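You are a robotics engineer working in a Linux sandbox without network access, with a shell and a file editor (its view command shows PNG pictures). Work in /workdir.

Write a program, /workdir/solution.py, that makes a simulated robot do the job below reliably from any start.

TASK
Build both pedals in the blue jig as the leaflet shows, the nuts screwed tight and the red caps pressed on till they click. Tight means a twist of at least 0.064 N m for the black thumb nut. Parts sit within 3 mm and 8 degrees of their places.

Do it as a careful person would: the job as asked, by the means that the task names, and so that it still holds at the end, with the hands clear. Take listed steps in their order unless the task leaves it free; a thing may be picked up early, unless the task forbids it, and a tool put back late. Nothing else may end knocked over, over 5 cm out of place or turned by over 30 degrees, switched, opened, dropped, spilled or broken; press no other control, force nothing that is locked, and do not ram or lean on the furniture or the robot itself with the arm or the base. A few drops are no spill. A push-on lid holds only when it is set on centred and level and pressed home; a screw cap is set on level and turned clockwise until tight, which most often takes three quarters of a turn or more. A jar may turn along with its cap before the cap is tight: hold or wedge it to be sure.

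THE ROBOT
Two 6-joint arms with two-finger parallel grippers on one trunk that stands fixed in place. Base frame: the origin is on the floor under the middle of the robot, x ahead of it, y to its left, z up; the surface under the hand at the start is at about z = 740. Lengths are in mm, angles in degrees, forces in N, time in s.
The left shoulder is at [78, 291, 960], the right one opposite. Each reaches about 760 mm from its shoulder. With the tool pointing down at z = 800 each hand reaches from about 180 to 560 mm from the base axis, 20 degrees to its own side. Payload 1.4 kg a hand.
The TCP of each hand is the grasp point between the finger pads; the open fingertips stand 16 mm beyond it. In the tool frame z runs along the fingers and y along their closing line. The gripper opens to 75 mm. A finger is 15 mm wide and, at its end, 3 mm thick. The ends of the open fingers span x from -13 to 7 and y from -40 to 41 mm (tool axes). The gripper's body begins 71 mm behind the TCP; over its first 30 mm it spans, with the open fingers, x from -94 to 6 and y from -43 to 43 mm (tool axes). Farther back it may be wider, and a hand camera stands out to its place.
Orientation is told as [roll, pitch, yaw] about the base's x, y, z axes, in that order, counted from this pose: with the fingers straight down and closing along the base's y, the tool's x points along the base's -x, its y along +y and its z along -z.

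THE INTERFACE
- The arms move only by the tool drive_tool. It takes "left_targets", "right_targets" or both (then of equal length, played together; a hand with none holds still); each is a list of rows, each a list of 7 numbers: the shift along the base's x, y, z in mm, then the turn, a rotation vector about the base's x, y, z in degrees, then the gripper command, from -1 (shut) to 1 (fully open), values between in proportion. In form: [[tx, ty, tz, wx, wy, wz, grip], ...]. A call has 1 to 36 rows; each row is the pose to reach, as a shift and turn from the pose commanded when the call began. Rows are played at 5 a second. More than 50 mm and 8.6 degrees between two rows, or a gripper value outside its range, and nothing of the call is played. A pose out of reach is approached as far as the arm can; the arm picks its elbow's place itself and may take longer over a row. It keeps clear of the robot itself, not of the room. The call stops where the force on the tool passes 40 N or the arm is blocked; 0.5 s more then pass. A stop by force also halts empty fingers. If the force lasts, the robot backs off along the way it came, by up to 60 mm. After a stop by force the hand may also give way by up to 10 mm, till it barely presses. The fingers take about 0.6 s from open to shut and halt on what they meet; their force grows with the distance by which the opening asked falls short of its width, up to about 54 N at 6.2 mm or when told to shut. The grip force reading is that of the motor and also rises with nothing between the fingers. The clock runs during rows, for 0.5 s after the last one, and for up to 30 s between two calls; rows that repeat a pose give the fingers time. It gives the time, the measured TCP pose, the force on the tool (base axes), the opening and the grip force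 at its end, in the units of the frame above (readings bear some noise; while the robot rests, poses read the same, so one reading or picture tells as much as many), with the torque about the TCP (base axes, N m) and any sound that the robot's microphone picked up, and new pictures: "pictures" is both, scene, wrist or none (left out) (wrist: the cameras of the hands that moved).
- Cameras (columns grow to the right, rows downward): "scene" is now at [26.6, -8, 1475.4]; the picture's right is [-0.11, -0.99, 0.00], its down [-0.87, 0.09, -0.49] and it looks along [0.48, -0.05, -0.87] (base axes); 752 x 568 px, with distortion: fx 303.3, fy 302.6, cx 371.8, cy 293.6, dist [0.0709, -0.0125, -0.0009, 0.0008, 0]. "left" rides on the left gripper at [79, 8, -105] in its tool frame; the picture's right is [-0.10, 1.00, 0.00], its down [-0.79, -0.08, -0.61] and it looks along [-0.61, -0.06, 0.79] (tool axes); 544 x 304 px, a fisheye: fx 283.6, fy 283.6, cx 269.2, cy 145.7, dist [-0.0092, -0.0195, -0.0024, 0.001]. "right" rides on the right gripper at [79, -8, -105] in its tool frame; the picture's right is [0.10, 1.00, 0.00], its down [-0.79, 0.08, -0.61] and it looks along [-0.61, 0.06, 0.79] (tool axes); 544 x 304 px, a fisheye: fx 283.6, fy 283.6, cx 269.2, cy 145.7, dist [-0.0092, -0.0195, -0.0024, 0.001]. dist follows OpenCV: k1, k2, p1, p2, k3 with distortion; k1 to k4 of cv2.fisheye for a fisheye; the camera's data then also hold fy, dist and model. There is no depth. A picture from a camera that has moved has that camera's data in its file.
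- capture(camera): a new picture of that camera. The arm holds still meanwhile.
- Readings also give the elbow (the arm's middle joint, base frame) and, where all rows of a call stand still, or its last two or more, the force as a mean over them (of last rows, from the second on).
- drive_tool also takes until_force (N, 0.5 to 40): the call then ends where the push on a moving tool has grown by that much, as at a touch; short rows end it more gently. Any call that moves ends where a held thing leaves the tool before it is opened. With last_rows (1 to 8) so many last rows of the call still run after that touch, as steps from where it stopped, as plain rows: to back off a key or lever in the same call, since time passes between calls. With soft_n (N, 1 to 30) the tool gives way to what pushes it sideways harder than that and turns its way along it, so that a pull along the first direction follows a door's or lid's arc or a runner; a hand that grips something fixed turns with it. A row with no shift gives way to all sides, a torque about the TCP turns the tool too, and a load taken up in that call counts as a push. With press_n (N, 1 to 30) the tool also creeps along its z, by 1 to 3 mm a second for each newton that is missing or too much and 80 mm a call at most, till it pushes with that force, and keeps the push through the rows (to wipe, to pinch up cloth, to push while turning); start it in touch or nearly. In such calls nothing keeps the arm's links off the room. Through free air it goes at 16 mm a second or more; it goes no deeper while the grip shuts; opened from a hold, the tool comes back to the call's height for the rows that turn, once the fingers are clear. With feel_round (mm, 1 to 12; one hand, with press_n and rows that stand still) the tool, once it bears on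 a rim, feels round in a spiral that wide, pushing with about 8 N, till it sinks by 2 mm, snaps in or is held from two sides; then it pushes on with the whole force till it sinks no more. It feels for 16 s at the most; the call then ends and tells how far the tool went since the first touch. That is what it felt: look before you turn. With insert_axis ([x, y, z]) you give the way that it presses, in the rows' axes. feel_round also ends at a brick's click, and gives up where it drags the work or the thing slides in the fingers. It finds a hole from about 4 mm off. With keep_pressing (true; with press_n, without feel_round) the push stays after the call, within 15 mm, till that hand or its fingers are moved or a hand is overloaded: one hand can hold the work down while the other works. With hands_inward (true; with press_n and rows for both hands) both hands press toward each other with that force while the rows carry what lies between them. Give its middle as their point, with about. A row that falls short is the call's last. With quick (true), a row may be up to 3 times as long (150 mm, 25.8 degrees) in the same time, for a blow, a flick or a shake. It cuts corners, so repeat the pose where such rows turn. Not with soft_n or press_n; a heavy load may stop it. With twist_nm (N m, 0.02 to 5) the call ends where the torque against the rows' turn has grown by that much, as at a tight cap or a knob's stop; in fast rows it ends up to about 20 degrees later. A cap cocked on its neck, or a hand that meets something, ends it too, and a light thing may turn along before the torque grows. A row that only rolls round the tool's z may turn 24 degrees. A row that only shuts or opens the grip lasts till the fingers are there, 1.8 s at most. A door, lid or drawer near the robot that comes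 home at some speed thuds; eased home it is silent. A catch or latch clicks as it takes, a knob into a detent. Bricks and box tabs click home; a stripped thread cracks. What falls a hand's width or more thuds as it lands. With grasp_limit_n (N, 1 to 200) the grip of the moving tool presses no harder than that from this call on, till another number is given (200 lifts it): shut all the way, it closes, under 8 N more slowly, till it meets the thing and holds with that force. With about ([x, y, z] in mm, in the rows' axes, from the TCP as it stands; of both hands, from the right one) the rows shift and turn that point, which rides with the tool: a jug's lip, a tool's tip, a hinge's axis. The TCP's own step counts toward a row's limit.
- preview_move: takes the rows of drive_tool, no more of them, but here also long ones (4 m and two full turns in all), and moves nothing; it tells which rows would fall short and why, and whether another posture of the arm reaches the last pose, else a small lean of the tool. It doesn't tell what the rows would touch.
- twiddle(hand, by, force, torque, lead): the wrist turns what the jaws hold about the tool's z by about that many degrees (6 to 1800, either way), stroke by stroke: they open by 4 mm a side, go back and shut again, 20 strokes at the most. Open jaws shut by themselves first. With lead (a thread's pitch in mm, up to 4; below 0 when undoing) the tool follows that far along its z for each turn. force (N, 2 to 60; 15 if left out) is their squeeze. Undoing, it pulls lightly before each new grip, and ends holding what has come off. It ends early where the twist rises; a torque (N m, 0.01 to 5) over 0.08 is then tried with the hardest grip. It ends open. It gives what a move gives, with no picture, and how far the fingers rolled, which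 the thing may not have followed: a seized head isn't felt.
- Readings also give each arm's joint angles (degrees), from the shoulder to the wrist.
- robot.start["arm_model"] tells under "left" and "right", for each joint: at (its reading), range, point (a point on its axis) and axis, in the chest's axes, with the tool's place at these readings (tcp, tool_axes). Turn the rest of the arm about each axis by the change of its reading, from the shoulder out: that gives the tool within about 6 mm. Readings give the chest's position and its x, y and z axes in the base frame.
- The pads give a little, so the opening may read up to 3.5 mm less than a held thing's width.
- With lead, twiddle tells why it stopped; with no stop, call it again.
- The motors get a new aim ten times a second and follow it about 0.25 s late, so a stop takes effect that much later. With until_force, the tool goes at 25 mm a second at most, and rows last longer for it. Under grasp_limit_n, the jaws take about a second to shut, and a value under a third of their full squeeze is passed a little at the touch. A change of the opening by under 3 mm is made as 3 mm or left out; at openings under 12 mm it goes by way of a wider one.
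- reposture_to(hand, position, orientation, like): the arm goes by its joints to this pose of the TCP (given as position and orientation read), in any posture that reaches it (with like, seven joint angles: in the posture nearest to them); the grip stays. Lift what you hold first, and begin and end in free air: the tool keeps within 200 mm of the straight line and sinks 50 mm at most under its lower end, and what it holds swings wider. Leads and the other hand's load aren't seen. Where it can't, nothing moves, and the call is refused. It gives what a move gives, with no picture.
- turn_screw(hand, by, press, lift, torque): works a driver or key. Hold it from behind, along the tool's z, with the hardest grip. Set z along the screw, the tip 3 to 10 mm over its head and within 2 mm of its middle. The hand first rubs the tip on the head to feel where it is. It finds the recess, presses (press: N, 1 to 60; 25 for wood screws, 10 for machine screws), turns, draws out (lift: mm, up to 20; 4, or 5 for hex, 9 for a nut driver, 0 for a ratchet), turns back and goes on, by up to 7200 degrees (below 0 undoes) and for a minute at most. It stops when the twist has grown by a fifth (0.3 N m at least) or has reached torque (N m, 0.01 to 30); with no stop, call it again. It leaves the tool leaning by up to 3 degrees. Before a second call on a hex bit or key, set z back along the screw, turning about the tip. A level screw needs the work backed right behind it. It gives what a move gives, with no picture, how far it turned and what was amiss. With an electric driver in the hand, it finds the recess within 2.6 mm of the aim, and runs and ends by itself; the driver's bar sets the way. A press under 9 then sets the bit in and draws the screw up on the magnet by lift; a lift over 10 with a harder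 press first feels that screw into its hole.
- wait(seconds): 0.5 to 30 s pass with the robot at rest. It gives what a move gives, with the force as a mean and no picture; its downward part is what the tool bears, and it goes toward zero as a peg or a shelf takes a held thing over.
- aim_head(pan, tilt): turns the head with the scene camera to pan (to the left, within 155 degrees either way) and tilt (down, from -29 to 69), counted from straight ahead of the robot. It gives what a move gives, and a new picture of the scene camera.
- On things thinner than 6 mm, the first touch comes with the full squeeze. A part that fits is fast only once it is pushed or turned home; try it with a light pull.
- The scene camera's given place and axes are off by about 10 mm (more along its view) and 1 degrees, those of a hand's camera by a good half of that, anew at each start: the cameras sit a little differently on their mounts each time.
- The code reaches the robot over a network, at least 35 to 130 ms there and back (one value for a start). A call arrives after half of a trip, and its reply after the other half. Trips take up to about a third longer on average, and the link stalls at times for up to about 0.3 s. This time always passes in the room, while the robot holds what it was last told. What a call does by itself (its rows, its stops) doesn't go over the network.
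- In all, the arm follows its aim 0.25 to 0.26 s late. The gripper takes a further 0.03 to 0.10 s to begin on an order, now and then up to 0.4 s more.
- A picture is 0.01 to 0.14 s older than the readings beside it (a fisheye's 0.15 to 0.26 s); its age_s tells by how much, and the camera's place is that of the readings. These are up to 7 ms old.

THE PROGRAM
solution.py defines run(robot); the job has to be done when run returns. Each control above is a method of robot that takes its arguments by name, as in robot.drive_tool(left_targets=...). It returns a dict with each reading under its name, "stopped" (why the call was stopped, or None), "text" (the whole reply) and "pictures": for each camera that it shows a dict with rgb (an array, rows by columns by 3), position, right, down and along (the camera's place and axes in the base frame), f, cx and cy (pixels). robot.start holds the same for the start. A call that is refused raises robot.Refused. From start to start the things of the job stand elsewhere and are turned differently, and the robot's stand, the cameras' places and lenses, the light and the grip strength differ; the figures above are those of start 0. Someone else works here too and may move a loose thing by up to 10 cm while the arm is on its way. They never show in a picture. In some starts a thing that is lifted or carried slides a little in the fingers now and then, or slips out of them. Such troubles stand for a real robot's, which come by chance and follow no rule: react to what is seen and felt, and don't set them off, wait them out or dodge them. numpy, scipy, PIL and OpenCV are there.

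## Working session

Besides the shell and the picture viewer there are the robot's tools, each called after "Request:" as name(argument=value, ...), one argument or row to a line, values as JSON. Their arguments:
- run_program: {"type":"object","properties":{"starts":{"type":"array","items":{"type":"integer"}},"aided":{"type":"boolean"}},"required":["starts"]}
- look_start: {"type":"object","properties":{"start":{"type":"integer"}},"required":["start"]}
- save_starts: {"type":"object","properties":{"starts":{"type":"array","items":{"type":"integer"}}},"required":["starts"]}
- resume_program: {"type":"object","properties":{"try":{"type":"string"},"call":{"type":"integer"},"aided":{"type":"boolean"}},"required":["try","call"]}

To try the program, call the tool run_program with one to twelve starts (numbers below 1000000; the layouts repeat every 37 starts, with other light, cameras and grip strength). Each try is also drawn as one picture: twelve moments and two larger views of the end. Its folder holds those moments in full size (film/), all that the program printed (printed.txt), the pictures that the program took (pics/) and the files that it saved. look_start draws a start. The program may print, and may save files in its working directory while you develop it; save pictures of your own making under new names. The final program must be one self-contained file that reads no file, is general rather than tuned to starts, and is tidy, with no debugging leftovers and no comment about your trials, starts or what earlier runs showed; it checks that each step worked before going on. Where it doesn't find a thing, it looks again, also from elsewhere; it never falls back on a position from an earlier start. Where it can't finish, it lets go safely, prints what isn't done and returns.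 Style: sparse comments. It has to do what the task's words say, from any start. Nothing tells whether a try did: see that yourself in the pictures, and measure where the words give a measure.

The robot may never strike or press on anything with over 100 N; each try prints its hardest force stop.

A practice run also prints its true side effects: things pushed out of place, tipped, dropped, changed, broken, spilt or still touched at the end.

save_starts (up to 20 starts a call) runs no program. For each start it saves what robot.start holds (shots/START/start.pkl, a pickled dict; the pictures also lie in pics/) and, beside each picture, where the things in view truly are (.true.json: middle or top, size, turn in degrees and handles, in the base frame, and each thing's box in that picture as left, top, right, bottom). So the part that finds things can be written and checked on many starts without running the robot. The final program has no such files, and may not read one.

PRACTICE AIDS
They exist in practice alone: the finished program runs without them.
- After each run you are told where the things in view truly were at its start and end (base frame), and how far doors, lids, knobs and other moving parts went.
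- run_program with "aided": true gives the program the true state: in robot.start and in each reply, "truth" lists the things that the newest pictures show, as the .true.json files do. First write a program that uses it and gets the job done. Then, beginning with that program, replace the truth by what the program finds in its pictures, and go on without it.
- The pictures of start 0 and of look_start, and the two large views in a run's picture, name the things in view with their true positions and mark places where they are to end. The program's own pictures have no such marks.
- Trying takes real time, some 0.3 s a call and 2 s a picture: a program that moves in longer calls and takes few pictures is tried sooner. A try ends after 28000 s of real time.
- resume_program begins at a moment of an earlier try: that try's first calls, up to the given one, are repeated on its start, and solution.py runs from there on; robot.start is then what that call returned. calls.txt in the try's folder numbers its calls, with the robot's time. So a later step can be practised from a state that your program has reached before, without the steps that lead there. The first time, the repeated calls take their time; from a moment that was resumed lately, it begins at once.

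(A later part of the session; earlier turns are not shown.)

```bash
cd /workdir && for s in 4 0 19; do echo "== $s"; grep -n -E 'route body|edge (10|7) ' runs/019_start$s/log.txt | awk '/route body/{f=1} f' | head -34 | cut -c1-130; done; grep checkpoint runs/019_start4/log.txt | cut -c1-150
```

```text
== 4
149:route body l(-45,20)(-45,20) g[0.0 71.0] d0 to[149.8 64.0] 0.3  (c157 t334 r801)
168:  edge 10 at 6.4 [-0.7 0.1] gap 25.4 F[1.3 -0.9 5.3] lag[-0.3 0.6 2.4]
170:  edge 7 at 7.0 [-0.3 -0.2] gap 25.4 F[3.0 -0.7 9.4] lag[0.1 0.1 4.9]
176:  edge 7 at 6.7 [0.6 0.4] gap 25.4 F[1.1 -0.5 7.0] lag[0.0 -0.4 4.6]
183:  edge 7 at 2.5 [0.1 0.2] gap 25.4 F[-0.7 0.4 -0.2] lag[-0.6 0.5 1.4]
188:route body r(95,20)(45,25) g[0.0 71.0] d0 to[149.8 -64.0] 0.5  (c200 t396 r960)
207:  edge 10 at 6.2 [-0.1 0.4] gap 25.6 F[-1.1 -0.8 0.9] lag[-0.3 0.3 2.1]
209:  edge 7 at 6.3 [1.5 0.7] gap 25.6 F[0.5 1.0 7.0] lag[1.2 1.9 4.4]
219:  edge 7 at 6.3 [0.5 -0.1] gap 25.6 F[0.9 -0.1 4.8] lag[1.0 0.5 4.0]
225:  edge 7 at 6.4 [0.1 -0.3] gap 25.6 F[-3.9 -2.2 4.4] lag[0.0 -0.4 3.7]
233:  edge 7 at 6.4 [0.5 0.2] gap 25.6 F[-5.4 -3.2 2.6] lag[1.3 0.5 4.1]
243:  edge 7 at 6.4 [1.1 0.5] gap 25.6 F[-2.9 -1.2 4.3] lag[1.0 1.0 4.4]
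253:  edge 7 at 6.9 [0.6 0.2] gap 25.6 F[-0.9 -1.7 4.5] lag[0.2 1.2 4.6]
259:  edge 7 at 6.1 [1.8 0.6] gap 25.6 F[0.7 0.0 5.6] lag[0.6 0.3 4.2]
264:  edge 7 at 3.4 [0.0 0.2] gap 25.6 F[0.1 0.4 0.8] lag[0.8 0.8 2.3]
355:  edge 7 at 11.9 [0.1 0.5] gap 12.0 F[0.2 0.6 1.2] lag[0.1 0.3 1.2]
361:  edge 7 at 11.2 [-0.2 0.2] gap 12.0 F[1.2 -0.2 1.0] lag[-0.5 -0.3 0.6]
365:  edge 7 at 10.5 [0.4 0.7] gap 12.0 F[-1.4 2.6 -0.3] lag[-0.2 -0.0 0.6]
369:  edge 7 at 10.0 [-0.8 -0.2] gap 12.0 F[2.5 -1.4 0.8] lag[-0.1 -0.3 -0.5]
379:  edge 7 at 11.8 [0.1 0.8] gap 12.0 F[1.3 -0.7 0.3] lag[-0.1 -0.2 1.2]
383:  edge 7 at 12.5 [0.3 -0.4] gap 12.0 F[0.1 -0.1 1.0] lag[0.2 -0.3 1.6]
389:  edge 7 at 11.6 [0.9 -0.3] gap 12.0 F[-1.2 0.8 1.4] lag[-0.7 -0.4 1.2]
393:  edge 7 at 12.0 [-0.5 -0.6] gap 12.0 F[-3.2 1.4 -0.7] lag[0.7 -0.2 0.8]
403:  edge 7 at 12.1 [0.9 0.1] gap 12.0 F[-1.6 0.1 0.3] lag[0.1 -0.2 1.2]
413:  edge 7 at 12.6 [-0.2 -0.5] gap 12.0 F[-2.2 2.0 0.0] lag[0.4 -0.0 1.5]
419:  edge 7 at 11.8 [2.1 -0.5] gap 12.0 F[-5.0 1.4 -0.8] lag[0.1 0.3 1.3]
429:  edge 7 at 10.2 [-1.6 0.0] gap 12.0 F[4.0 -1.3 -0.5] lag[0.3 -0.2 -0.4]
455:  edge 7 at 4.7 [-0.1 -1.1] gap 12.2 F[0.1 -0.6 -0.2] lag[-0.0 0.1 -0.1]
475:  edge 7 at 5.0 [0.4 0.1] gap 12.0 F[-0.3 0.6 0.6] lag[0.1 0.4 0.6]
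== 0
143:route body l(-45,20)(-45,20) g[0.0 71.0] d0 to[149.8 64.0] 0.6  (c152 t326 r794)
165:  edge 10 at 7.3 [-0.1 -0.4] gap 25.4 F[2.2 -0.5 4.2] lag[-0.3 0.4 2.5]
167:  edge 7 at 6.9 [0.4 -0.0] gap 25.4 F[1.3 -1.5 7.3] lag[0.4 0.5 5.0]
171:  edge 7 at 7.2 [-0.4 -0.2] gap 25.4 F[-0.2 0.6 6.9] lag[-0.9 -0.2 5.1]
175:  edge 7 at 7.3 [0.1 -0.5] gap 25.4 F[1.0 -1.2 8.6] lag[-0.3 0.3 5.4]
181:  edge 7 at 6.9 [0.1 -0.4] gap 25.4 F[0.8 0.2 6.1] lag[0.4 0.3 4.7]
185:  edge 7 at 7.4 [-0.2 -0.4] gap 25.4 F[-0.4 0.1 5.7] lag[-0.2 -0.2 5.4]
191:  edge 7 at 7.2 [1.2 -0.7] gap 25.4 F[0.3 -0.6 7.6] lag[1.0 -1.1 5.3]
199:  edge 7 at 7.0 [1.6 -0.3] gap 25.4 F[2.1 -0.8 7.2] lag[-0.1 -1.1 4.9]
203:  edge 7 at 7.0 [-0.2 0.1] gap 25.4 F[1.3 -1.1 5.9] lag[0.8 -0.5 5.0]
209:  edge 7 at 9.0 [2.7 0.6] gap 25.4 F[-1.5 -0.6 5.5] lag[2.8 -1.6 7.0]
217:  edge 7 at 8.3 [0.0 -0.8] gap 25.4 F[0.2 -0.1 4.2] lag[1.4 -2.4 5.7]
227:  edge 7 at 6.7 [2.4 -0.3] gap 25.4 F[-1.6 1.2 5.6] lag[-0.3 -1.2 4.5]
235:  edge 7 at 6.8 [0.8 -0.2] gap 25.4 F[-4.8 3.6 1.9] lag[2.0 -1.3 4.8]
248:route body l(1,25)(0,25) g[0.0 71.0] d0 to[149.8 64.0] 0.7  (c272 t518 r1562)
270:  edge 10 at 6.9 [0.4 0.7] gap 25.4 F[1.3 -1.4 4.6] lag[0.1 0.0 2.6]
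271:  edge 7 at 1.0 [-0.1 -0.3] gap 25.4 F[-5.9 4.7 -2.3] lag[0.0 0.6 0.1]
276:route body r(36,20)(45,20) g[0.0 71.0] d0 to[149.8 -64.0] 0.4  (c302 t567 r1766)
293:  edge 10 at 6.1 [0.0 -0.3] gap 25.7 F[1.7 0.3 3.7] lag[0.1 -0.2 2.0]
295:  edge 7 at 6.2 [0.2 -0.0] gap 25.7 F[1.6 -0.4 7.1] lag[0.1 -0.0 4.5]
299:  edge 7 at 6.3 [-0.5 -0.0] gap 25.7 F[0.8 0.1 6.2] lag[-0.8 0.1 4.4]
309:  edge 7 at 3.9 [0.3 0.1] gap 25.7 F[-0.6 0.4 1.6] lag[-0.6 0.4 2.4]
473:  edge 7 at 6.1 [0.2 0.3] gap 12.0 F[-0.9 0.1 0.4] lag[-0.1 -0.4 1.0]
477:  edge 7 at 5.6 [0.5 -0.1] gap 12.0 F[-1.8 0.8 0.5] lag[0.4 0.1 0.3]
499:  edge 7 at 6.8 [0.4 0.2] gap 12.0 F[0.3 -0.2 3.3] lag[0.3 -0.2 1.8]
505:  edge 7 at 6.8 [0.6 -0.2] gap 12.0 F[-0.9 -1.2 1.6] lag[0.6 -0.2 1.7]
515:  edge 7 at 6.8 [0.4 -0.4] gap 12.0 F[3.3 1.2 4.9] lag[-0.1 -0.5 1.8]
525:  edge 7 at 6.8 [0.4 -0.2] gap 12.0 F[-0.1 0.3 3.0] lag[0.8 0.7 1.8]
533:  edge 7 at 6.8 [-0.3 0.7] gap 12.0 F[2.6 1.9 2.9] lag[-0.2 -0.3 2.0]
539:  edge 7 at 6.7 [0.2 -0.8] gap 12.0 F[5.7 2.9 5.2] lag[-0.0 0.2 2.2]
543:  edge 7 at 6.8 [0.3 -0.2] gap 12.0 F[2.3 0.0 4.2] lag[-1.3 0.0 2.2]
551:  edge 7 at 6.8 [-0.3 -0.2] gap 12.0 F[1.1 1.0 4.2] lag[1.1 -0.2 2.2]
557:  edge 7 at 6.7 [-0.1 -0.0] gap 12.0 F[6.3 3.1 2.8] lag[-0.8 -0.4 2.2]
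563:  edge 7 at 6.7 [0.0 -1.2] gap 12.0 F[-2.2 -1.4 0.7] lag[0.4 0.4 2.2]
== 19
137:route body l(0,30)(0,30) g[0.0 71.0] d0 to[149.8 64.0] 1.1  (c145 t269 r642)
159:  edge 10 at 7.4 [1.1 0.3] gap 25.5 F[-1.4 0.0 3.9] lag[0.9 -1.0 2.3]
161:  edge 7 at 7.2 [1.7 -0.1] gap 25.5 F[0.8 -0.9 7.0] lag[2.1 -1.5 4.6]
167:  edge 7 at 7.2 [1.4 0.8] gap 25.5 F[-2.0 1.2 6.3] lag[1.0 -0.4 4.5]
177:  edge 7 at 7.2 [1.2 0.0] gap 25.5 F[-1.5 0.5 6.3] lag[0.9 0.7 4.8]
182:  edge 7 at 2.6 [-0.1 0.2] gap 25.5 F[1.5 -0.2 0.3] lag[-0.1 -0.8 1.3]
187:route body r(26,35)(45,35) g[0.0 71.0] d0 to[149.8 -64.0] 1.8  (c201 t355 r943)
208:  edge 10 at 6.1 [-0.6 -0.3] gap 25.3 F[-2.1 -1.1 0.4] lag[-0.5 0.1 2.1]
210:  edge 7 at 4.4 [0.5 0.2] gap 25.3 F[2.0 1.0 0.8] lag[0.2 0.4 2.8]
== checkpoint (c32 t95 r162) {'drive_tool': 98, 'aim_head': 4, 'capture': 34}
== checkpoint (c50 t131 r243) {'drive_tool': 157, 'aim_head': 4, 'capture': 51}
== checkpoint (c67 t163 r335) {'drive_tool': 226, 'aim_head': 4, 'capture': 71}
== checkpoint (c102 t232 r543) {'drive_tool': 383, 'aim_head': 4, 'capture': 110}
== checkpoint (c122 t270 r631) {'drive_tool': 449, 'aim_head': 4, 'capture': 127}
== checkpoint (c141 t300 r719) {'drive_tool': 511, 'aim_head': 4, 'capture': 148}
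== checkpoint (c157 t334 r801) {'drive_tool': 576, 'aim_head': 4, 'capture': 161}
== checkpoint (c200 t396 r960) {'drive_tool': 690, 'aim_head': 4, 'capture': 188}
== checkpoint (c291 t548 r1656) {'drive_tool': 1198, 'aim_head': 4, 'capture': 310}
== checkpoint (c322 t600 r1835) {'drive_tool': 1312, 'aim_head': 4, 'capture': 354}
== checkpoint (c354 t661 r2005) {'drive_tool': 1432, 'aim_head': 4, 'capture': 383}
== checkpoint (c489 t827 r2635) {'drive_tool': 1865, 'aim_head': 4, 'capture': 538}
== checkpoint (c510 t860 r2731) {'drive_tool': 1933, 'aim_head': 4, 'capture': 560}
== checkpoint (c605 t1096 r3758) {'drive_tool': 2882, 'aim_head': 4, 'capture': 626}
== checkpoint (c687 t1307 r4629) {'drive_tool': 3683, 'aim_head': 4, 'capture': 687}
== checkpoint (c714 t1345 r4757) {'drive_tool': 3796, 'aim_head': 4, 'capture': 700}
== checkpoint (c744 t1393 r4973) {'drive_tool': 3990, 'aim_head': 4, 'capture': 715}
== checkpoint (c766 t1425 r5069) {'drive_tool': 4061, 'aim_head': 4, 'capture': 736}
== checkpoint (c783 t1450 r5168) {'drive_tool': 4139, 'aim_head': 4, 'capture': 755}
== checkpoint (c809 t1490 r5289) {'drive_tool': 4230, 'aim_head': 4, 'capture': 782}
== checkpoint (c829 t1519 r5376) {'drive_tool': 4295, 'aim_head': 4, 'capture': 800}
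```

```bash
cd /workdir && for s in 4 0 19 1; do echo "== $s"; grep -E 'route (small|bush|seal)|edge (13|22|16) |in seat (small|bush|seal)|lowered' runs/019_start$s/log.txt | awk '/route seal/{f=1} f' | sed -E 's/ to\[[-0-9. ]*\]//' | head -48 | cut -c1-110; done
```

```text
== 4
route seal l(45,20)(15,20) g[0.0 2.0] d20 1.3  (c67 t163 r339)
  lowered [-0.7 -0.8 19.5] gap 22.3 F[-0.9 0.5 1.0] lag[-0.1 0.0 1.1]
  in seat seal [-0.1 -0.2 7.4] 0.53 0 True
route seal l(-135,-17)(-135,-15) g[0.0 2.0] d8 2.2  (c82 t192 r428)
  lowered [0.7 2.0 17.6] gap 22.3 F[-0.3 -4.5 17.6] lag[0.2 1.3 11.2]
  in seat seal [0.7 0.1 -1.0] 0.63 48 True
route seal r(45,20)(15,20) g[0.0 2.0] d20 1.3  (c102 t232 r546)
  lowered [1.0 1.2 19.7] gap 22.1 F[1.9 1.2 2.6] lag[0.7 1.3 1.2]
  in seat seal [0.3 -0.3 0.5] 0.65 45 True
  lowered [2.0 1.0 15.4] gap 20.2 F[2.3 0.9 1.9] lag[1.5 1.2 1.1]
  lowered [1.6 -0.3 17.6] gap 19.9 F[-1.5 0.3 3.7] lag[1.0 -0.9 2.9]
  lowered [0.2 0.0 0.3] gap 25.4 F[-0.6 0.4 2.6] lag[0.3 0.5 1.8]
  lowered [0.4 0.2 -0.4] gap 25.6 F[-3.3 -0.4 -0.2] lag[0.3 -0.0 1.0]
route small bearing r(15,15)(45,15) g[0.0 3.0] d12 1.1  (c291 t548 r1658)
  edge 22 at 17.0 [1.0 -0.3] gap 16.2 F[0.2 -1.3 0.6] lag[0.4 1.0 0.9]
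  edge 13 at 11.0 [0.6 -0.3] gap 16.2 F[-0.4 -0.5 -0.1] lag[-0.0 0.8 0.3]
  lowered [0.7 0.1 11.1] gap 16.2 F[-0.4 -0.5 -0.1] lag[-0.0 0.8 0.3]
  in seat small bearing [-0.2 -0.5 4.9] 0.72 77 True
route small bearing r(45,19)(45,15) g[0.0 3.0] d8 4.4  (c313 t580 r1780)
  in seat small bearing [0.1 -0.2 -1.0] 0.62 13 True
route small bearing l(15,15)(-45,15) g[0.0 3.0] d12 1.0  (c322 t600 r1838)
  edge 22 at 16.2 [-0.6 0.4] gap 16.2 F[2.3 -0.7 0.5] lag[-0.7 0.0 0.1]
  edge 13 at 11.0 [0.5 0.3] gap 16.2 F[0.5 -0.5 0.3] lag[0.2 -0.0 0.5]
  lowered [0.6 0.0 11.1] gap 16.2 F[0.5 -0.5 0.3] lag[0.2 -0.0 0.5]
  in seat small bearing [0.2 -0.0 5.3] 0.54 74 True
route small bearing l(-15,17)(0,15) g[0.0 3.0] d8 4.3  (c345 t636 r1960)
  in seat small bearing [0.0 0.0 -0.2] 0.58 13 True
route bush l(0,15)(0,15) g[0.0 4.0] d12 1.1  (c354 t661 r2008)
  edge 16 at 11.6 [0.0 0.5] gap 12.0 F[-0.8 -0.4 1.9] lag[0.1 0.3 1.0]
route bush l(-135,-10)(75,-10) g[0.0 4.0] d7 5.3  (c470 t786 r2519)
  edge 16 at 10.2 [-0.4 -1.3] gap 12.2 F[0.6 -0.6 0.9] lag[-0.3 -0.1 0.2]
  lowered [-0.6 -1.0 5.4] gap 12.2 F[0.1 -0.6 -0.2] lag[-0.0 0.1 -0.1]
  in seat bush [-0.3 -0.2 0.8] 0.36 45 True
route bush r(0,20)(0,20) g[0.0 4.0] d6 1.2  (c489 t827 r2637)
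  edge 16 at 10.3 [0.1 0.2] gap 12.0 F[0.4 0.6 0.8] lag[-0.1 0.4 0.3]
  lowered [0.3 0.3 5.0] gap 12.0 F[-0.3 0.6 0.6] lag[0.1 0.4 0.6]
  in seat bush [-0.0 -0.1 -0.1] 0.64 24 True
  lowered [-0.5 0.1 5.1] gap 15.5 F[3.4 1.2 6.2] lag[0.0 -0.7 3.6]
  lowered [-0.2 0.3 5.0] gap 15.8 F[1.1 -0.9 5.7] lag[-0.4 -0.4 3.6]
  lowered [-0.4 -0.1 9.9] gap 24.8 F[-2.5 1.1 -1.3] lag[-0.3 0.2 0.8]
  lowered [-0.0 -0.4 8.5] gap 25.0 F[3.8 1.7 -0.3] lag[-0.4 0.2 -0.5]
  lowered [0.9 0.0 10.9] gap 6.3 F[-0.4 -0.2 0.6] lag[0.5 0.2 2.2]
  lowered [1.3 0.9 9.6] gap 6.3 F[-0.4 -0.2 1.3] lag[1.2 0.8 1.0]
  lowered [0.3 -0.2 10.4] gap 6.1 F[0.7 0.3 1.6] lag[0.0 -0.3 1.6]
  lowered [0.2 0.6 9.6] gap 6.3 F[-0.8 -0.2 0.0] lag[-0.1 0.4 1.0]
== 0
route seal l(45,20)(-60,20) g[0.0 2.0] d20 1.3  (c67 t170 r374)
  lowered [-0.3 0.8 20.1] gap 22.1 F[0.8 0.4 1.0] lag[-0.4 0.3 1.8]
  in seat seal [-0.2 -0.4 8.1] 0.67 0 True
route seal l(30,36)(-75,30) g[0.0 2.0] d12 2.3  (c84 t200 r477)
  lowered [0.2 0.9 12.4] gap 22.3 F[-2.4 1.5 0.5] lag[-0.3 0.3 1.7]
  in seat seal [-0.0 -0.1 -0.2] 0.69 49 True
route seal r(-45,20)(15,20) g[0.0 2.0] d20 1.3  (c101 t233 r572)
  lowered [0.5 1.1 19.2] gap 22.3 F[-0.7 -0.4 1.3] lag[0.3 1.4 0.6]
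  in seat seal [0.1 -0.2 -0.3] 0.63 44 True
  lowered [0.0 0.1 16.1] gap 20.2 F[0.4 0.2 1.3] lag[-0.4 0.2 1.5]
  lowered [-0.8 -0.1 16.3] gap 19.9 F[-1.6 1.8 0.4] lag[-1.2 -0.7 1.6]
  lowered [0.1 -0.5 0.3] gap 25.4 F[2.0 -0.7 3.2] lag[0.2 0.2 1.9]
  lowered [0.0 0.7 0.3] gap 25.7 F[1.3 0.1 0.3] lag[-0.2 1.2 1.8]
route small bearing r(15,15)(30,15) g[0.0 3.0] d12 1.0  (c345 t644 r2056)
  edge 22 at 16.7 [1.0 0.0] gap 16.1 F[3.2 2.0 -0.1] lag[0.4 1.1 0.5]
  edge 13 at 10.7 [0.9 -0.0] gap 16.1 F[1.1 0.8 0.5] lag[0.5 0.4 0.4]
  lowered [0.8 0.4 11.2] gap 16.1 F[1.1 0.8 0.5] lag[0.5 0.4 0.4]
  in seat small bearing [-0.1 -0.3 5.6] 0.48 77 True
route small bearing r(-30,21)(60,20) g[0.0 3.0] d12 3.1  (c363 t671 r2157)
  edge 22 at 22.2 [5.8 -0.6] gap 15.6 F[-0.1 0.5 5.3] lag[5.0 2.3 4.5]
  edge 22 at 22.3 [6.2 -0.3] gap 15.6 F[0.9 0.3 7.1] lag[5.5 2.6 5.1]
  edge 22 at 21.8 [6.4 0.1] gap 15.6 F[4.0 1.1 7.9] lag[4.8 2.8 5.3]
  edge 22 at 16.7 [-1.0 -0.1] gap 15.6 F[0.0 0.5 0.7] lag[-0.6 0.3 0.5]
  edge 13 at 12.6 [0.2 -0.1] gap 15.6 F[0.3 -0.4 1.4] lag[-0.1 0.3 1.7]
  edge 13 at 10.6 [-0.6 0.8] gap 15.6 F[-1.2 -1.2 -0.2] lag[-0.4 -0.7 -0.4]
  lowered [-0.9 0.5 10.2] gap 15.6 F[-1.2 -1.2 -0.2] lag[-0.4 -0.7 -0.4]
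  in seat small bearing [0.2 -0.1 5.1] 0.62 45 True
route small bearing r(30,16)(45,15) g[0.0 3.0] d8 4.2  (c415 t736 r2428)
  in seat small bearing [0.2 -0.1 5.3] 0.41 37 True
route small bearing l(-30,30)(-30,30) g[0.0 3.0] d8 5.3  (c426 t755 r2467)
  edge 22 at 16.0 [-0.2 0.2] gap 15.8 F[-1.2 2.1 -0.1] lag[0.3 0.7 -0.1]
  edge 13 at 7.8 [0.1 0.1] gap 15.8 F[-3.5 4.0 -1.0] lag[-0.1 -0.2 0.8]
  lowered [0.1 0.0 7.8] gap 15.8 F[-3.5 4.0 -1.0] lag[-0.1 -0.2 0.8]
  in seat small bearing [-0.1 0.0 0.0] 0.71 28 True
route small bearing l(15,15)(-45,15) g[0.0 3.0] d12 1.0  (c448 t797 r2577)
  edge 22 at 16.0 [-0.5 0.3] gap 16.1 F[1.6 -1.6 0.2] lag[-0.1 0.7 -0.2]
  edge 13 at 12.7 [0.3 0.5] gap 16.1 F[-0.1 -0.2 0.0] lag[0.2 -0.0 1.7]
  edge 13 at 11.1 [0.8 0.6] gap 16.1 F[4.4 -3.1 4.1] lag[0.6 -0.2 0.9]
  lowered [1.0 0.1 11.6] gap 16.1 F[4.4 -3.1 4.1] lag[0.6 -0.2 0.9]
  in seat small bearing [0.0 0.3 5.3] 0.61 125 True
route small bearing l(-30,18)(-45,15) g[0.0 3.0] d12 3.8  (c479 t837 r2731)
  in seat small bearing [0.0 0.0 -0.0] 0.62 13 True
route bush l(0,15)(-45,15) g[0.0 4.0] d6 1.1  (c488 t856 r2776)
  edge 16 at 10.2 [-0.2 0.2] gap 12.0 F[-1.6 1.4 0.5] lag[-0.6 -0.5 0.1]
  lowered [0.3 -0.4 4.9] gap 12.0 F[-1.8 0.8 0.5] lag[0.4 0.1 0.3]
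  in seat bush [0.1 0.2 0.1] 0.54 22 True
route bush r(0,15)(0,15) g[0.0 4.0] d6 1.1  (c509 t885 r2863)
  edge 16 at 10.9 [0.8 0.2] gap 12.0 F[-0.7 -0.3 0.0] lag[0.7 -0.0 0.6]
== 19
route seal l(45,20)(-30,20) g[0.0 2.0] d20 1.3  (c71 t138 r305)
  lowered [0.1 0.2 19.6] gap 22.2 F[-3.8 1.7 0.3] lag[0.4 -0.0 1.2]
  in seat seal [0.1 0.1 -0.4] 0.85 45 True
route seal r(45,25)(30,25) g[0.0 2.0] d16 1.6  (c86 t166 r388)
  lowered [1.5 1.2 16.3] gap 22.2 F[-1.0 -1.0 2.6] lag[1.6 1.0 1.4]
  in seat seal [0.5 -0.2 0.6] 0.60 48 True
  lowered [0.3 -0.2 12.0] gap 19.9 F[-0.3 0.4 -0.2] lag[-0.4 0.6 1.0]
  lowered [0.0 0.3 15.1] gap 19.9 F[-1.0 1.1 0.2] lag[0.3 0.6 0.6]
  lowered [0.2 -0.7 0.5] gap 25.5 F[-2.9 1.6 -0.1] lag[0.4 0.3 1.9]
  lowered [-0.2 -0.0 0.0] gap 25.3 F[-2.9 -1.3 -0.9] lag[-0.6 0.9 1.5]
route small bearing r(15,25)(30,25) g[0.0 3.0] d12 1.7  (c233 t413 r1106)
  edge 22 at 14.2 [1.0 0.2] gap 16.1 F[1.3 0.6 0.5] lag[1.1 0.0 -1.8]
  edge 13 at 9.2 [1.9 0.2] gap 16.1 F[2.2 0.8 2.1] lag[2.0 0.3 -1.4]
  lowered [1.6 1.1 9.2] gap 16.1 F[2.2 0.8 2.1] lag[2.0 0.3 -1.4]
  in seat small bearing [0.0 -0.0 0.0] 0.30 58 False
  in seat small bearing [0.1 -0.1 0.0] 0.41 31 True
route small bearing l(0,20)(-30,20) g[0.0 3.0] d12 1.2  (c251 t442 r1210)
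  edge 22 at 18.1 [0.9 -0.2] gap 15.9 F[-1.1 0.0 0.7] lag[0.8 -0.2 1.9]
  edge 13 at 11.9 [1.7 -0.1] gap 15.9 F[1.6 -0.4 -0.4] lag[0.7 -0.0 1.4]
  edge 13 at 21.4 [-3.5 -0.3] gap 15.9 F[4.6 -1.9 2.0] lag[-5.0 1.3 9.9]
  edge 13 at 17.8 [-9.7 -0.7] gap 15.9 F[-0.2 -0.3 0.4] lag[-10.4 4.2 6.6]
  edge 13 at 2.0 [-9.8 0.5] gap 15.9 F[2.9 -1.6 5.0] lag[-10.7 4.4 -6.0]
  lowered [-8.7 4.5 2.0] gap 15.9 F[2.9 -1.6 5.0] lag[-10.7 4.4 -6.0]
  in seat small bearing [0.0 0.0 0.0] 0.30 70 False
  in seat small bearing [0.0 0.0 0.0] 0.30 31 False
  in seat small bearing [-0.0 -0.0 4.8] 0.34 24 True
route small bearing l(-45,20)(-30,20) g[0.0 3.0] d12 4.3  (c312 t529 r1534)
  in seat small bearing [-0.0 0.1 5.9] 0.33 32 True
route small bearing l(0,20)(-30,20) g[0.0 3.0] d12 4.4  (c316 t540 r1562)
  in seat small bearing [-0.0 0.1 6.0] 0.33 32 True
route small bearing l(90,-25)(-135,-25) g[0.0 3.0] d12 5.6  (c320 t551 r1590)
  in seat small bearing [-0.0 0.1 6.1] 0.37 32 True
route small bearing l(0,20)(-30,20) g[0.0 3.0] d12 6.3  (c326 t575 r1645)
  in seat small bearing [-0.1 0.0 6.0] 0.31 32 True
route small bearing l(30,40)(-75,40) g[0.0 3.0] d8 6.8  (c335 t596 r1715)
== 1
route seal l(45,20)(-30,20) g[0.0 2.0] d20 1.3  (c76 t144 r305)
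  lowered [0.2 0.1 19.6] gap 22.4 F[-0.9 0.2 1.1] lag[0.2 0.0 1.1]
  in seat seal [-0.2 -0.2 9.2] 0.43 0 True
route seal l(-30,35)(-30,35) g[0.0 2.0] d8 2.3  (c91 t171 r390)
  lowered [0.4 0.4 8.1] gap 22.4 F[-0.7 0.3 3.7] lag[0.0 -0.0 1.8]
  in seat seal [0.0 0.0 0.0] 0.30 0 False
  in seat seal [0.2 0.3 -0.3] 0.88 33 True
route seal r(45,20)(15,20) g[0.0 2.0] d20 1.3  (c108 t200 r486)
  lowered [-0.5 0.1 19.6] gap 22.1 F[0.5 0.6 0.6] lag[-0.5 -0.8 0.9]
  in seat seal [0.2 -0.6 -0.1] 0.57 45 True
  lowered [2.3 0.8 17.4] gap 19.9 F[-2.8 -1.3 3.5] lag[1.6 1.5 2.5]
  lowered [-0.8 0.4 15.1] gap 19.9 F[0.6 0.2 0.5] lag[-0.9 -0.1 0.6]
  lowered [-0.3 -0.2 -0.2] gap 25.5 F[-2.9 2.2 0.8] lag[-0.2 0.1 1.3]
```

```bash
cd /workdir && for s in 4 0; do echo "== $s"; grep -E 'route cap|  press |in seat cap' runs/019_start$s/log.txt | cut -c1-150; done; ls dev runs
```

```text
== 4
route cap l(0,15)(-15,15) g[0.0 15.0] d0 to[149.8 64.0] 0.1  (c687 t1307 r4630)
  press 5 [-0.2 0.3 -0.1][-0.0 0.1 0.3] gap 24.8 F[1.9 -2.1 5.9] lag[2.3 0.1 3.8] 
  press 8 [-0.0 0.6 -0.9][0.1 0.2 0.4] gap 24.8 F[-0.2 0.3 7.1] lag[3.2 -1.0 5.4] 
  press 11 [-0.0 0.4 -1.4][-0.1 0.0 0.3] gap 24.8 F[-2.4 1.0 9.6] lag[4.7 -0.8 7.3] 
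  press 14 [0.2 0.6 -2.0][0.0 -0.1 0.4] gap 24.8 F[-1.8 1.0 12.4] lag[5.6 -2.1 9.1] 
  press 17 [0.7 0.3 -2.5][0.0 -0.0 0.2] gap 24.8 F[-5.3 2.1 13.9] lag[7.6 -2.3 11.0] 
  press 20 [-1.5 0.7 -5.3][0.4 0.8 0.3] gap 24.8 F[-3.8 1.7 13.3] lag[7.1 -2.7 10.5] 
  press 23 [-1.6 0.3 -8.2][0.2 0.5 0.3] gap 24.8 F[2.5 -0.6 14.5] lag[7.2 -3.2 9.9] 
  press 26 [-1.9 0.6 -9.5][0.1 0.3 0.3] gap 24.8 F[2.6 -1.0 15.7] lag[7.1 -3.3 11.0] snap
  press 29 [-1.1 0.5 -10.3][0.3 0.4 0.3] gap 24.8 F[-3.4 2.2 17.2] lag[7.9 -3.4 12.5] snap
  in seat cap [0.2 -0.1 -0.4] 0.63 63 True
route cap r(0,-15)(-75,-15) g[0.0 15.0] d0 to[149.8 -64.0] 2.9  (c714 t1345 r4760)
  press 5 [-0.9 0.1 -0.7][0.2 0.4 -0.0] gap 25.0 F[3.1 1.0 5.1] lag[-0.1 2.8 3.9] 
  press 8 [-1.0 -0.1 -1.4][0.1 0.5 0.0] gap 25.0 F[1.0 0.5 5.9] lag[0.1 3.7 6.0] 
  press 11 [-2.0 0.3 -2.0][0.1 0.5 -0.0] gap 25.0 F[1.7 0.6 8.9] lag[-1.0 5.5 8.2] 
  press 14 [-2.5 0.6 -2.5][0.3 0.5 -0.0] gap 25.0 F[3.1 -0.7 11.4] lag[-1.8 6.7 10.5] 
  press 17 [-2.3 0.4 -2.8][0.1 0.8 -0.2] gap 25.0 F[-3.2 -2.7 10.8] lag[-2.5 8.0 12.9] 
  press 20 [-2.4 0.9 -3.6][0.3 0.7 -0.1] gap 25.0 F[-1.5 -2.0 13.8] lag[-3.2 9.6 14.9] 
  press 23 [-2.4 0.9 -3.9][0.3 0.7 -0.2] gap 25.0 F[-1.0 -2.3 15.3] lag[-4.2 11.6 17.5] 
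  press 26 [-1.9 1.5 -4.1][0.6 0.4 -0.1] gap 25.0 F[1.3 -1.0 18.1] lag[-4.2 13.4 20.0] 
  press 29 [-1.3 1.6 -4.6][0.6 0.3 -0.2] gap 25.0 F[0.8 -0.4 19.7] lag[-4.1 15.9 22.3] 
  press 32 [-1.3 1.4 -5.9][0.5 0.4 -0.3] gap 25.0 F[0.1 -1.7 20.5] lag[-4.6 18.6 23.8] 
  press 35 [1.7 -1.4 -12.2][-0.9 -0.0 -0.2] gap 25.0 F[-0.1 0.0 16.8] lag[-2.3 18.9 20.3] snap
  in seat cap [0.1 -0.3 -0.8] 0.77 50 True
== 0
route cap l(15,15)(-30,15) g[0.0 15.0] d0 to[149.8 64.0] 0.3  (c853 t1537 r5577)
  press 5 [0.1 -0.2 0.3][-0.0 -0.1 0.1] gap 25.0 F[3.5 -3.4 6.3] lag[2.1 -1.2 4.4] 
  press 8 [-0.1 -0.4 -0.2][-0.0 -0.0 0.1] gap 25.0 F[2.6 -1.9 8.4] lag[3.0 -2.3 6.4] 
  press 11 [-0.0 -0.4 -0.6][0.1 0.2 0.1] gap 25.0 F[-0.6 0.6 9.6] lag[4.4 -2.9 8.4] 
  press 14 [-0.8 -0.6 -1.4][-0.3 -0.1 0.0] gap 25.0 F[2.2 -1.8 13.8] lag[4.8 -4.0 10.1] 
  press 17 [-0.7 -0.9 -1.9][-0.2 0.2 0.0] gap 25.0 F[-3.9 2.2 14.4] lag[4.9 -6.4 12.2] 
  press 20 [-1.3 -1.6 -2.7][-0.5 0.4 -0.0] gap 25.0 F[2.0 -2.0 19.4] lag[5.4 -7.6 13.7] 
  press 23 [-1.2 -1.7 -3.4][-0.5 0.5 -0.1] gap 25.0 F[-2.3 0.2 19.5] lag[5.7 -9.5 15.5] 
  press 26 [-1.5 -1.1 -4.0][-0.4 0.4 -0.0] gap 25.0 F[-2.1 0.6 21.6] lag[5.4 -11.3 17.3] 
  press 29 [-2.5 -0.1 -5.5][-0.1 0.7 -0.0] gap 25.0 F[-0.8 -0.5 23.5] lag[4.7 -11.5 18.3] 
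  press 32 [-2.1 0.3 -6.5][-0.0 0.5 0.0] gap 25.0 F[-1.4 -0.7 26.3] lag[4.3 -12.1 19.7] 
  press 35 [-1.9 0.3 -8.2][0.2 0.8 -0.1] gap 25.0 F[-2.2 0.9 27.2] lag[4.1 -12.8 20.4] 
  in seat cap [0.5 -0.9 0.6] 0.87 63 True
route cap r(-1,-10)(-60,-10) g[0.0 15.0] d0 to[51.8 -261.7] > r(-60,50)(-105,-40) g[0.0 15.0] d0 to[45.0 -250.0] > r(15,15)(30,15) g[0.0 15.0] d0 to[1
route cap r(-61,52)(-105,-40) g[0.0 15.0] d0 to[45.0 -250.0] > r(15,15)(30,15) g[0.0 15.0] d0 to[149.8 -64.0] 8.8  (c902 t1625 r5878)
route cap r(30,15)(30,15) g[0.0 15.0] d0 to[149.8 -64.0] 0.2  (c922 t1664 r5979)
  press 5 [0.2 -0.2 -0.1][0.3 0.0 0.1] gap 25.0 F[1.8 0.8 6.0] lag[2.1 1.7 3.4] 
  press 8 [-0.1 0.4 -0.4][0.2 0.1 0.2] gap 25.0 F[-2.9 -1.2 5.8] lag[3.2 2.8 5.1] 
  press 11 [0.3 0.2 -0.9][0.1 -0.1 0.3] gap 25.0 F[-4.9 -2.8 7.4] lag[4.9 3.5 6.6] 
  press 14 [0.7 0.5 -1.1][0.0 0.2 0.3] gap 25.0 F[0.5 0.3 11.6] lag[6.9 4.5 8.5] 
  press 17 [1.4 0.9 -1.5][0.4 -0.5 0.2] gap 25.0 F[3.7 3.1 14.0] lag[9.6 5.8 10.1] 
  press 20 [1.4 1.2 -2.3][0.3 -0.3 0.2] gap 25.0 F[2.6 1.4 17.2] lag[11.7 7.6 11.3] 
  press 23 [1.4 1.1 -3.2][0.1 -0.3 0.3] gap 25.0 F[-3.0 -0.7 18.4] lag[14.1 9.0 12.5] 
  press 26 [0.9 0.9 -3.6][0.2 -0.5 0.3] gap 25.0 F[1.9 0.6 20.2] lag[16.5 8.9 14.0] 
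  press 29 [-3.3 -1.5 -7.8][-0.5 0.9 0.1] gap 25.0 F[-0.7 -0.4 17.2] lag[14.0 8.4 12.2] snap
  press 32 [-2.8 -1.3 -8.1][-0.5 0.9 0.0] gap 25.0 F[-1.3 0.6 20.1] lag[13.6 8.2 14.1] snap
  in seat cap [0.2 0.2 -0.4] 0.62 63 True
dev:
D.pkl
ba.py
base.py
caps.pkl
colstat.py
dims.py
ed.py
errm.py
fingerba.py
geo.py
hooks.py
lens.pkl
lib.py
model0.py
mounts.pkl
poses.pkl
resid.py
sim.py
small.py
x1.py
x2.py
x3.py
x3b.py
x4.py
x5.py

runs:
002_start1
004_start0
005_start10
005_start15
005_start16
005_start2
005_start26
005_start3
005_start7
005_start8
006_start0
006_start4
007_start0
008_start0
009_start0
010_start0
011_start0
012_start0
012_start32
013_start0
014_start0
015_start0
016_start0
017_start0
017_start10
017_start11
017_start14
017_start15
017_start16
017_start2
017_start25
017_start3
017_start32
017_start7
017_start8
018_start32
019_start0
019_start1
019_start19
019_start4
```

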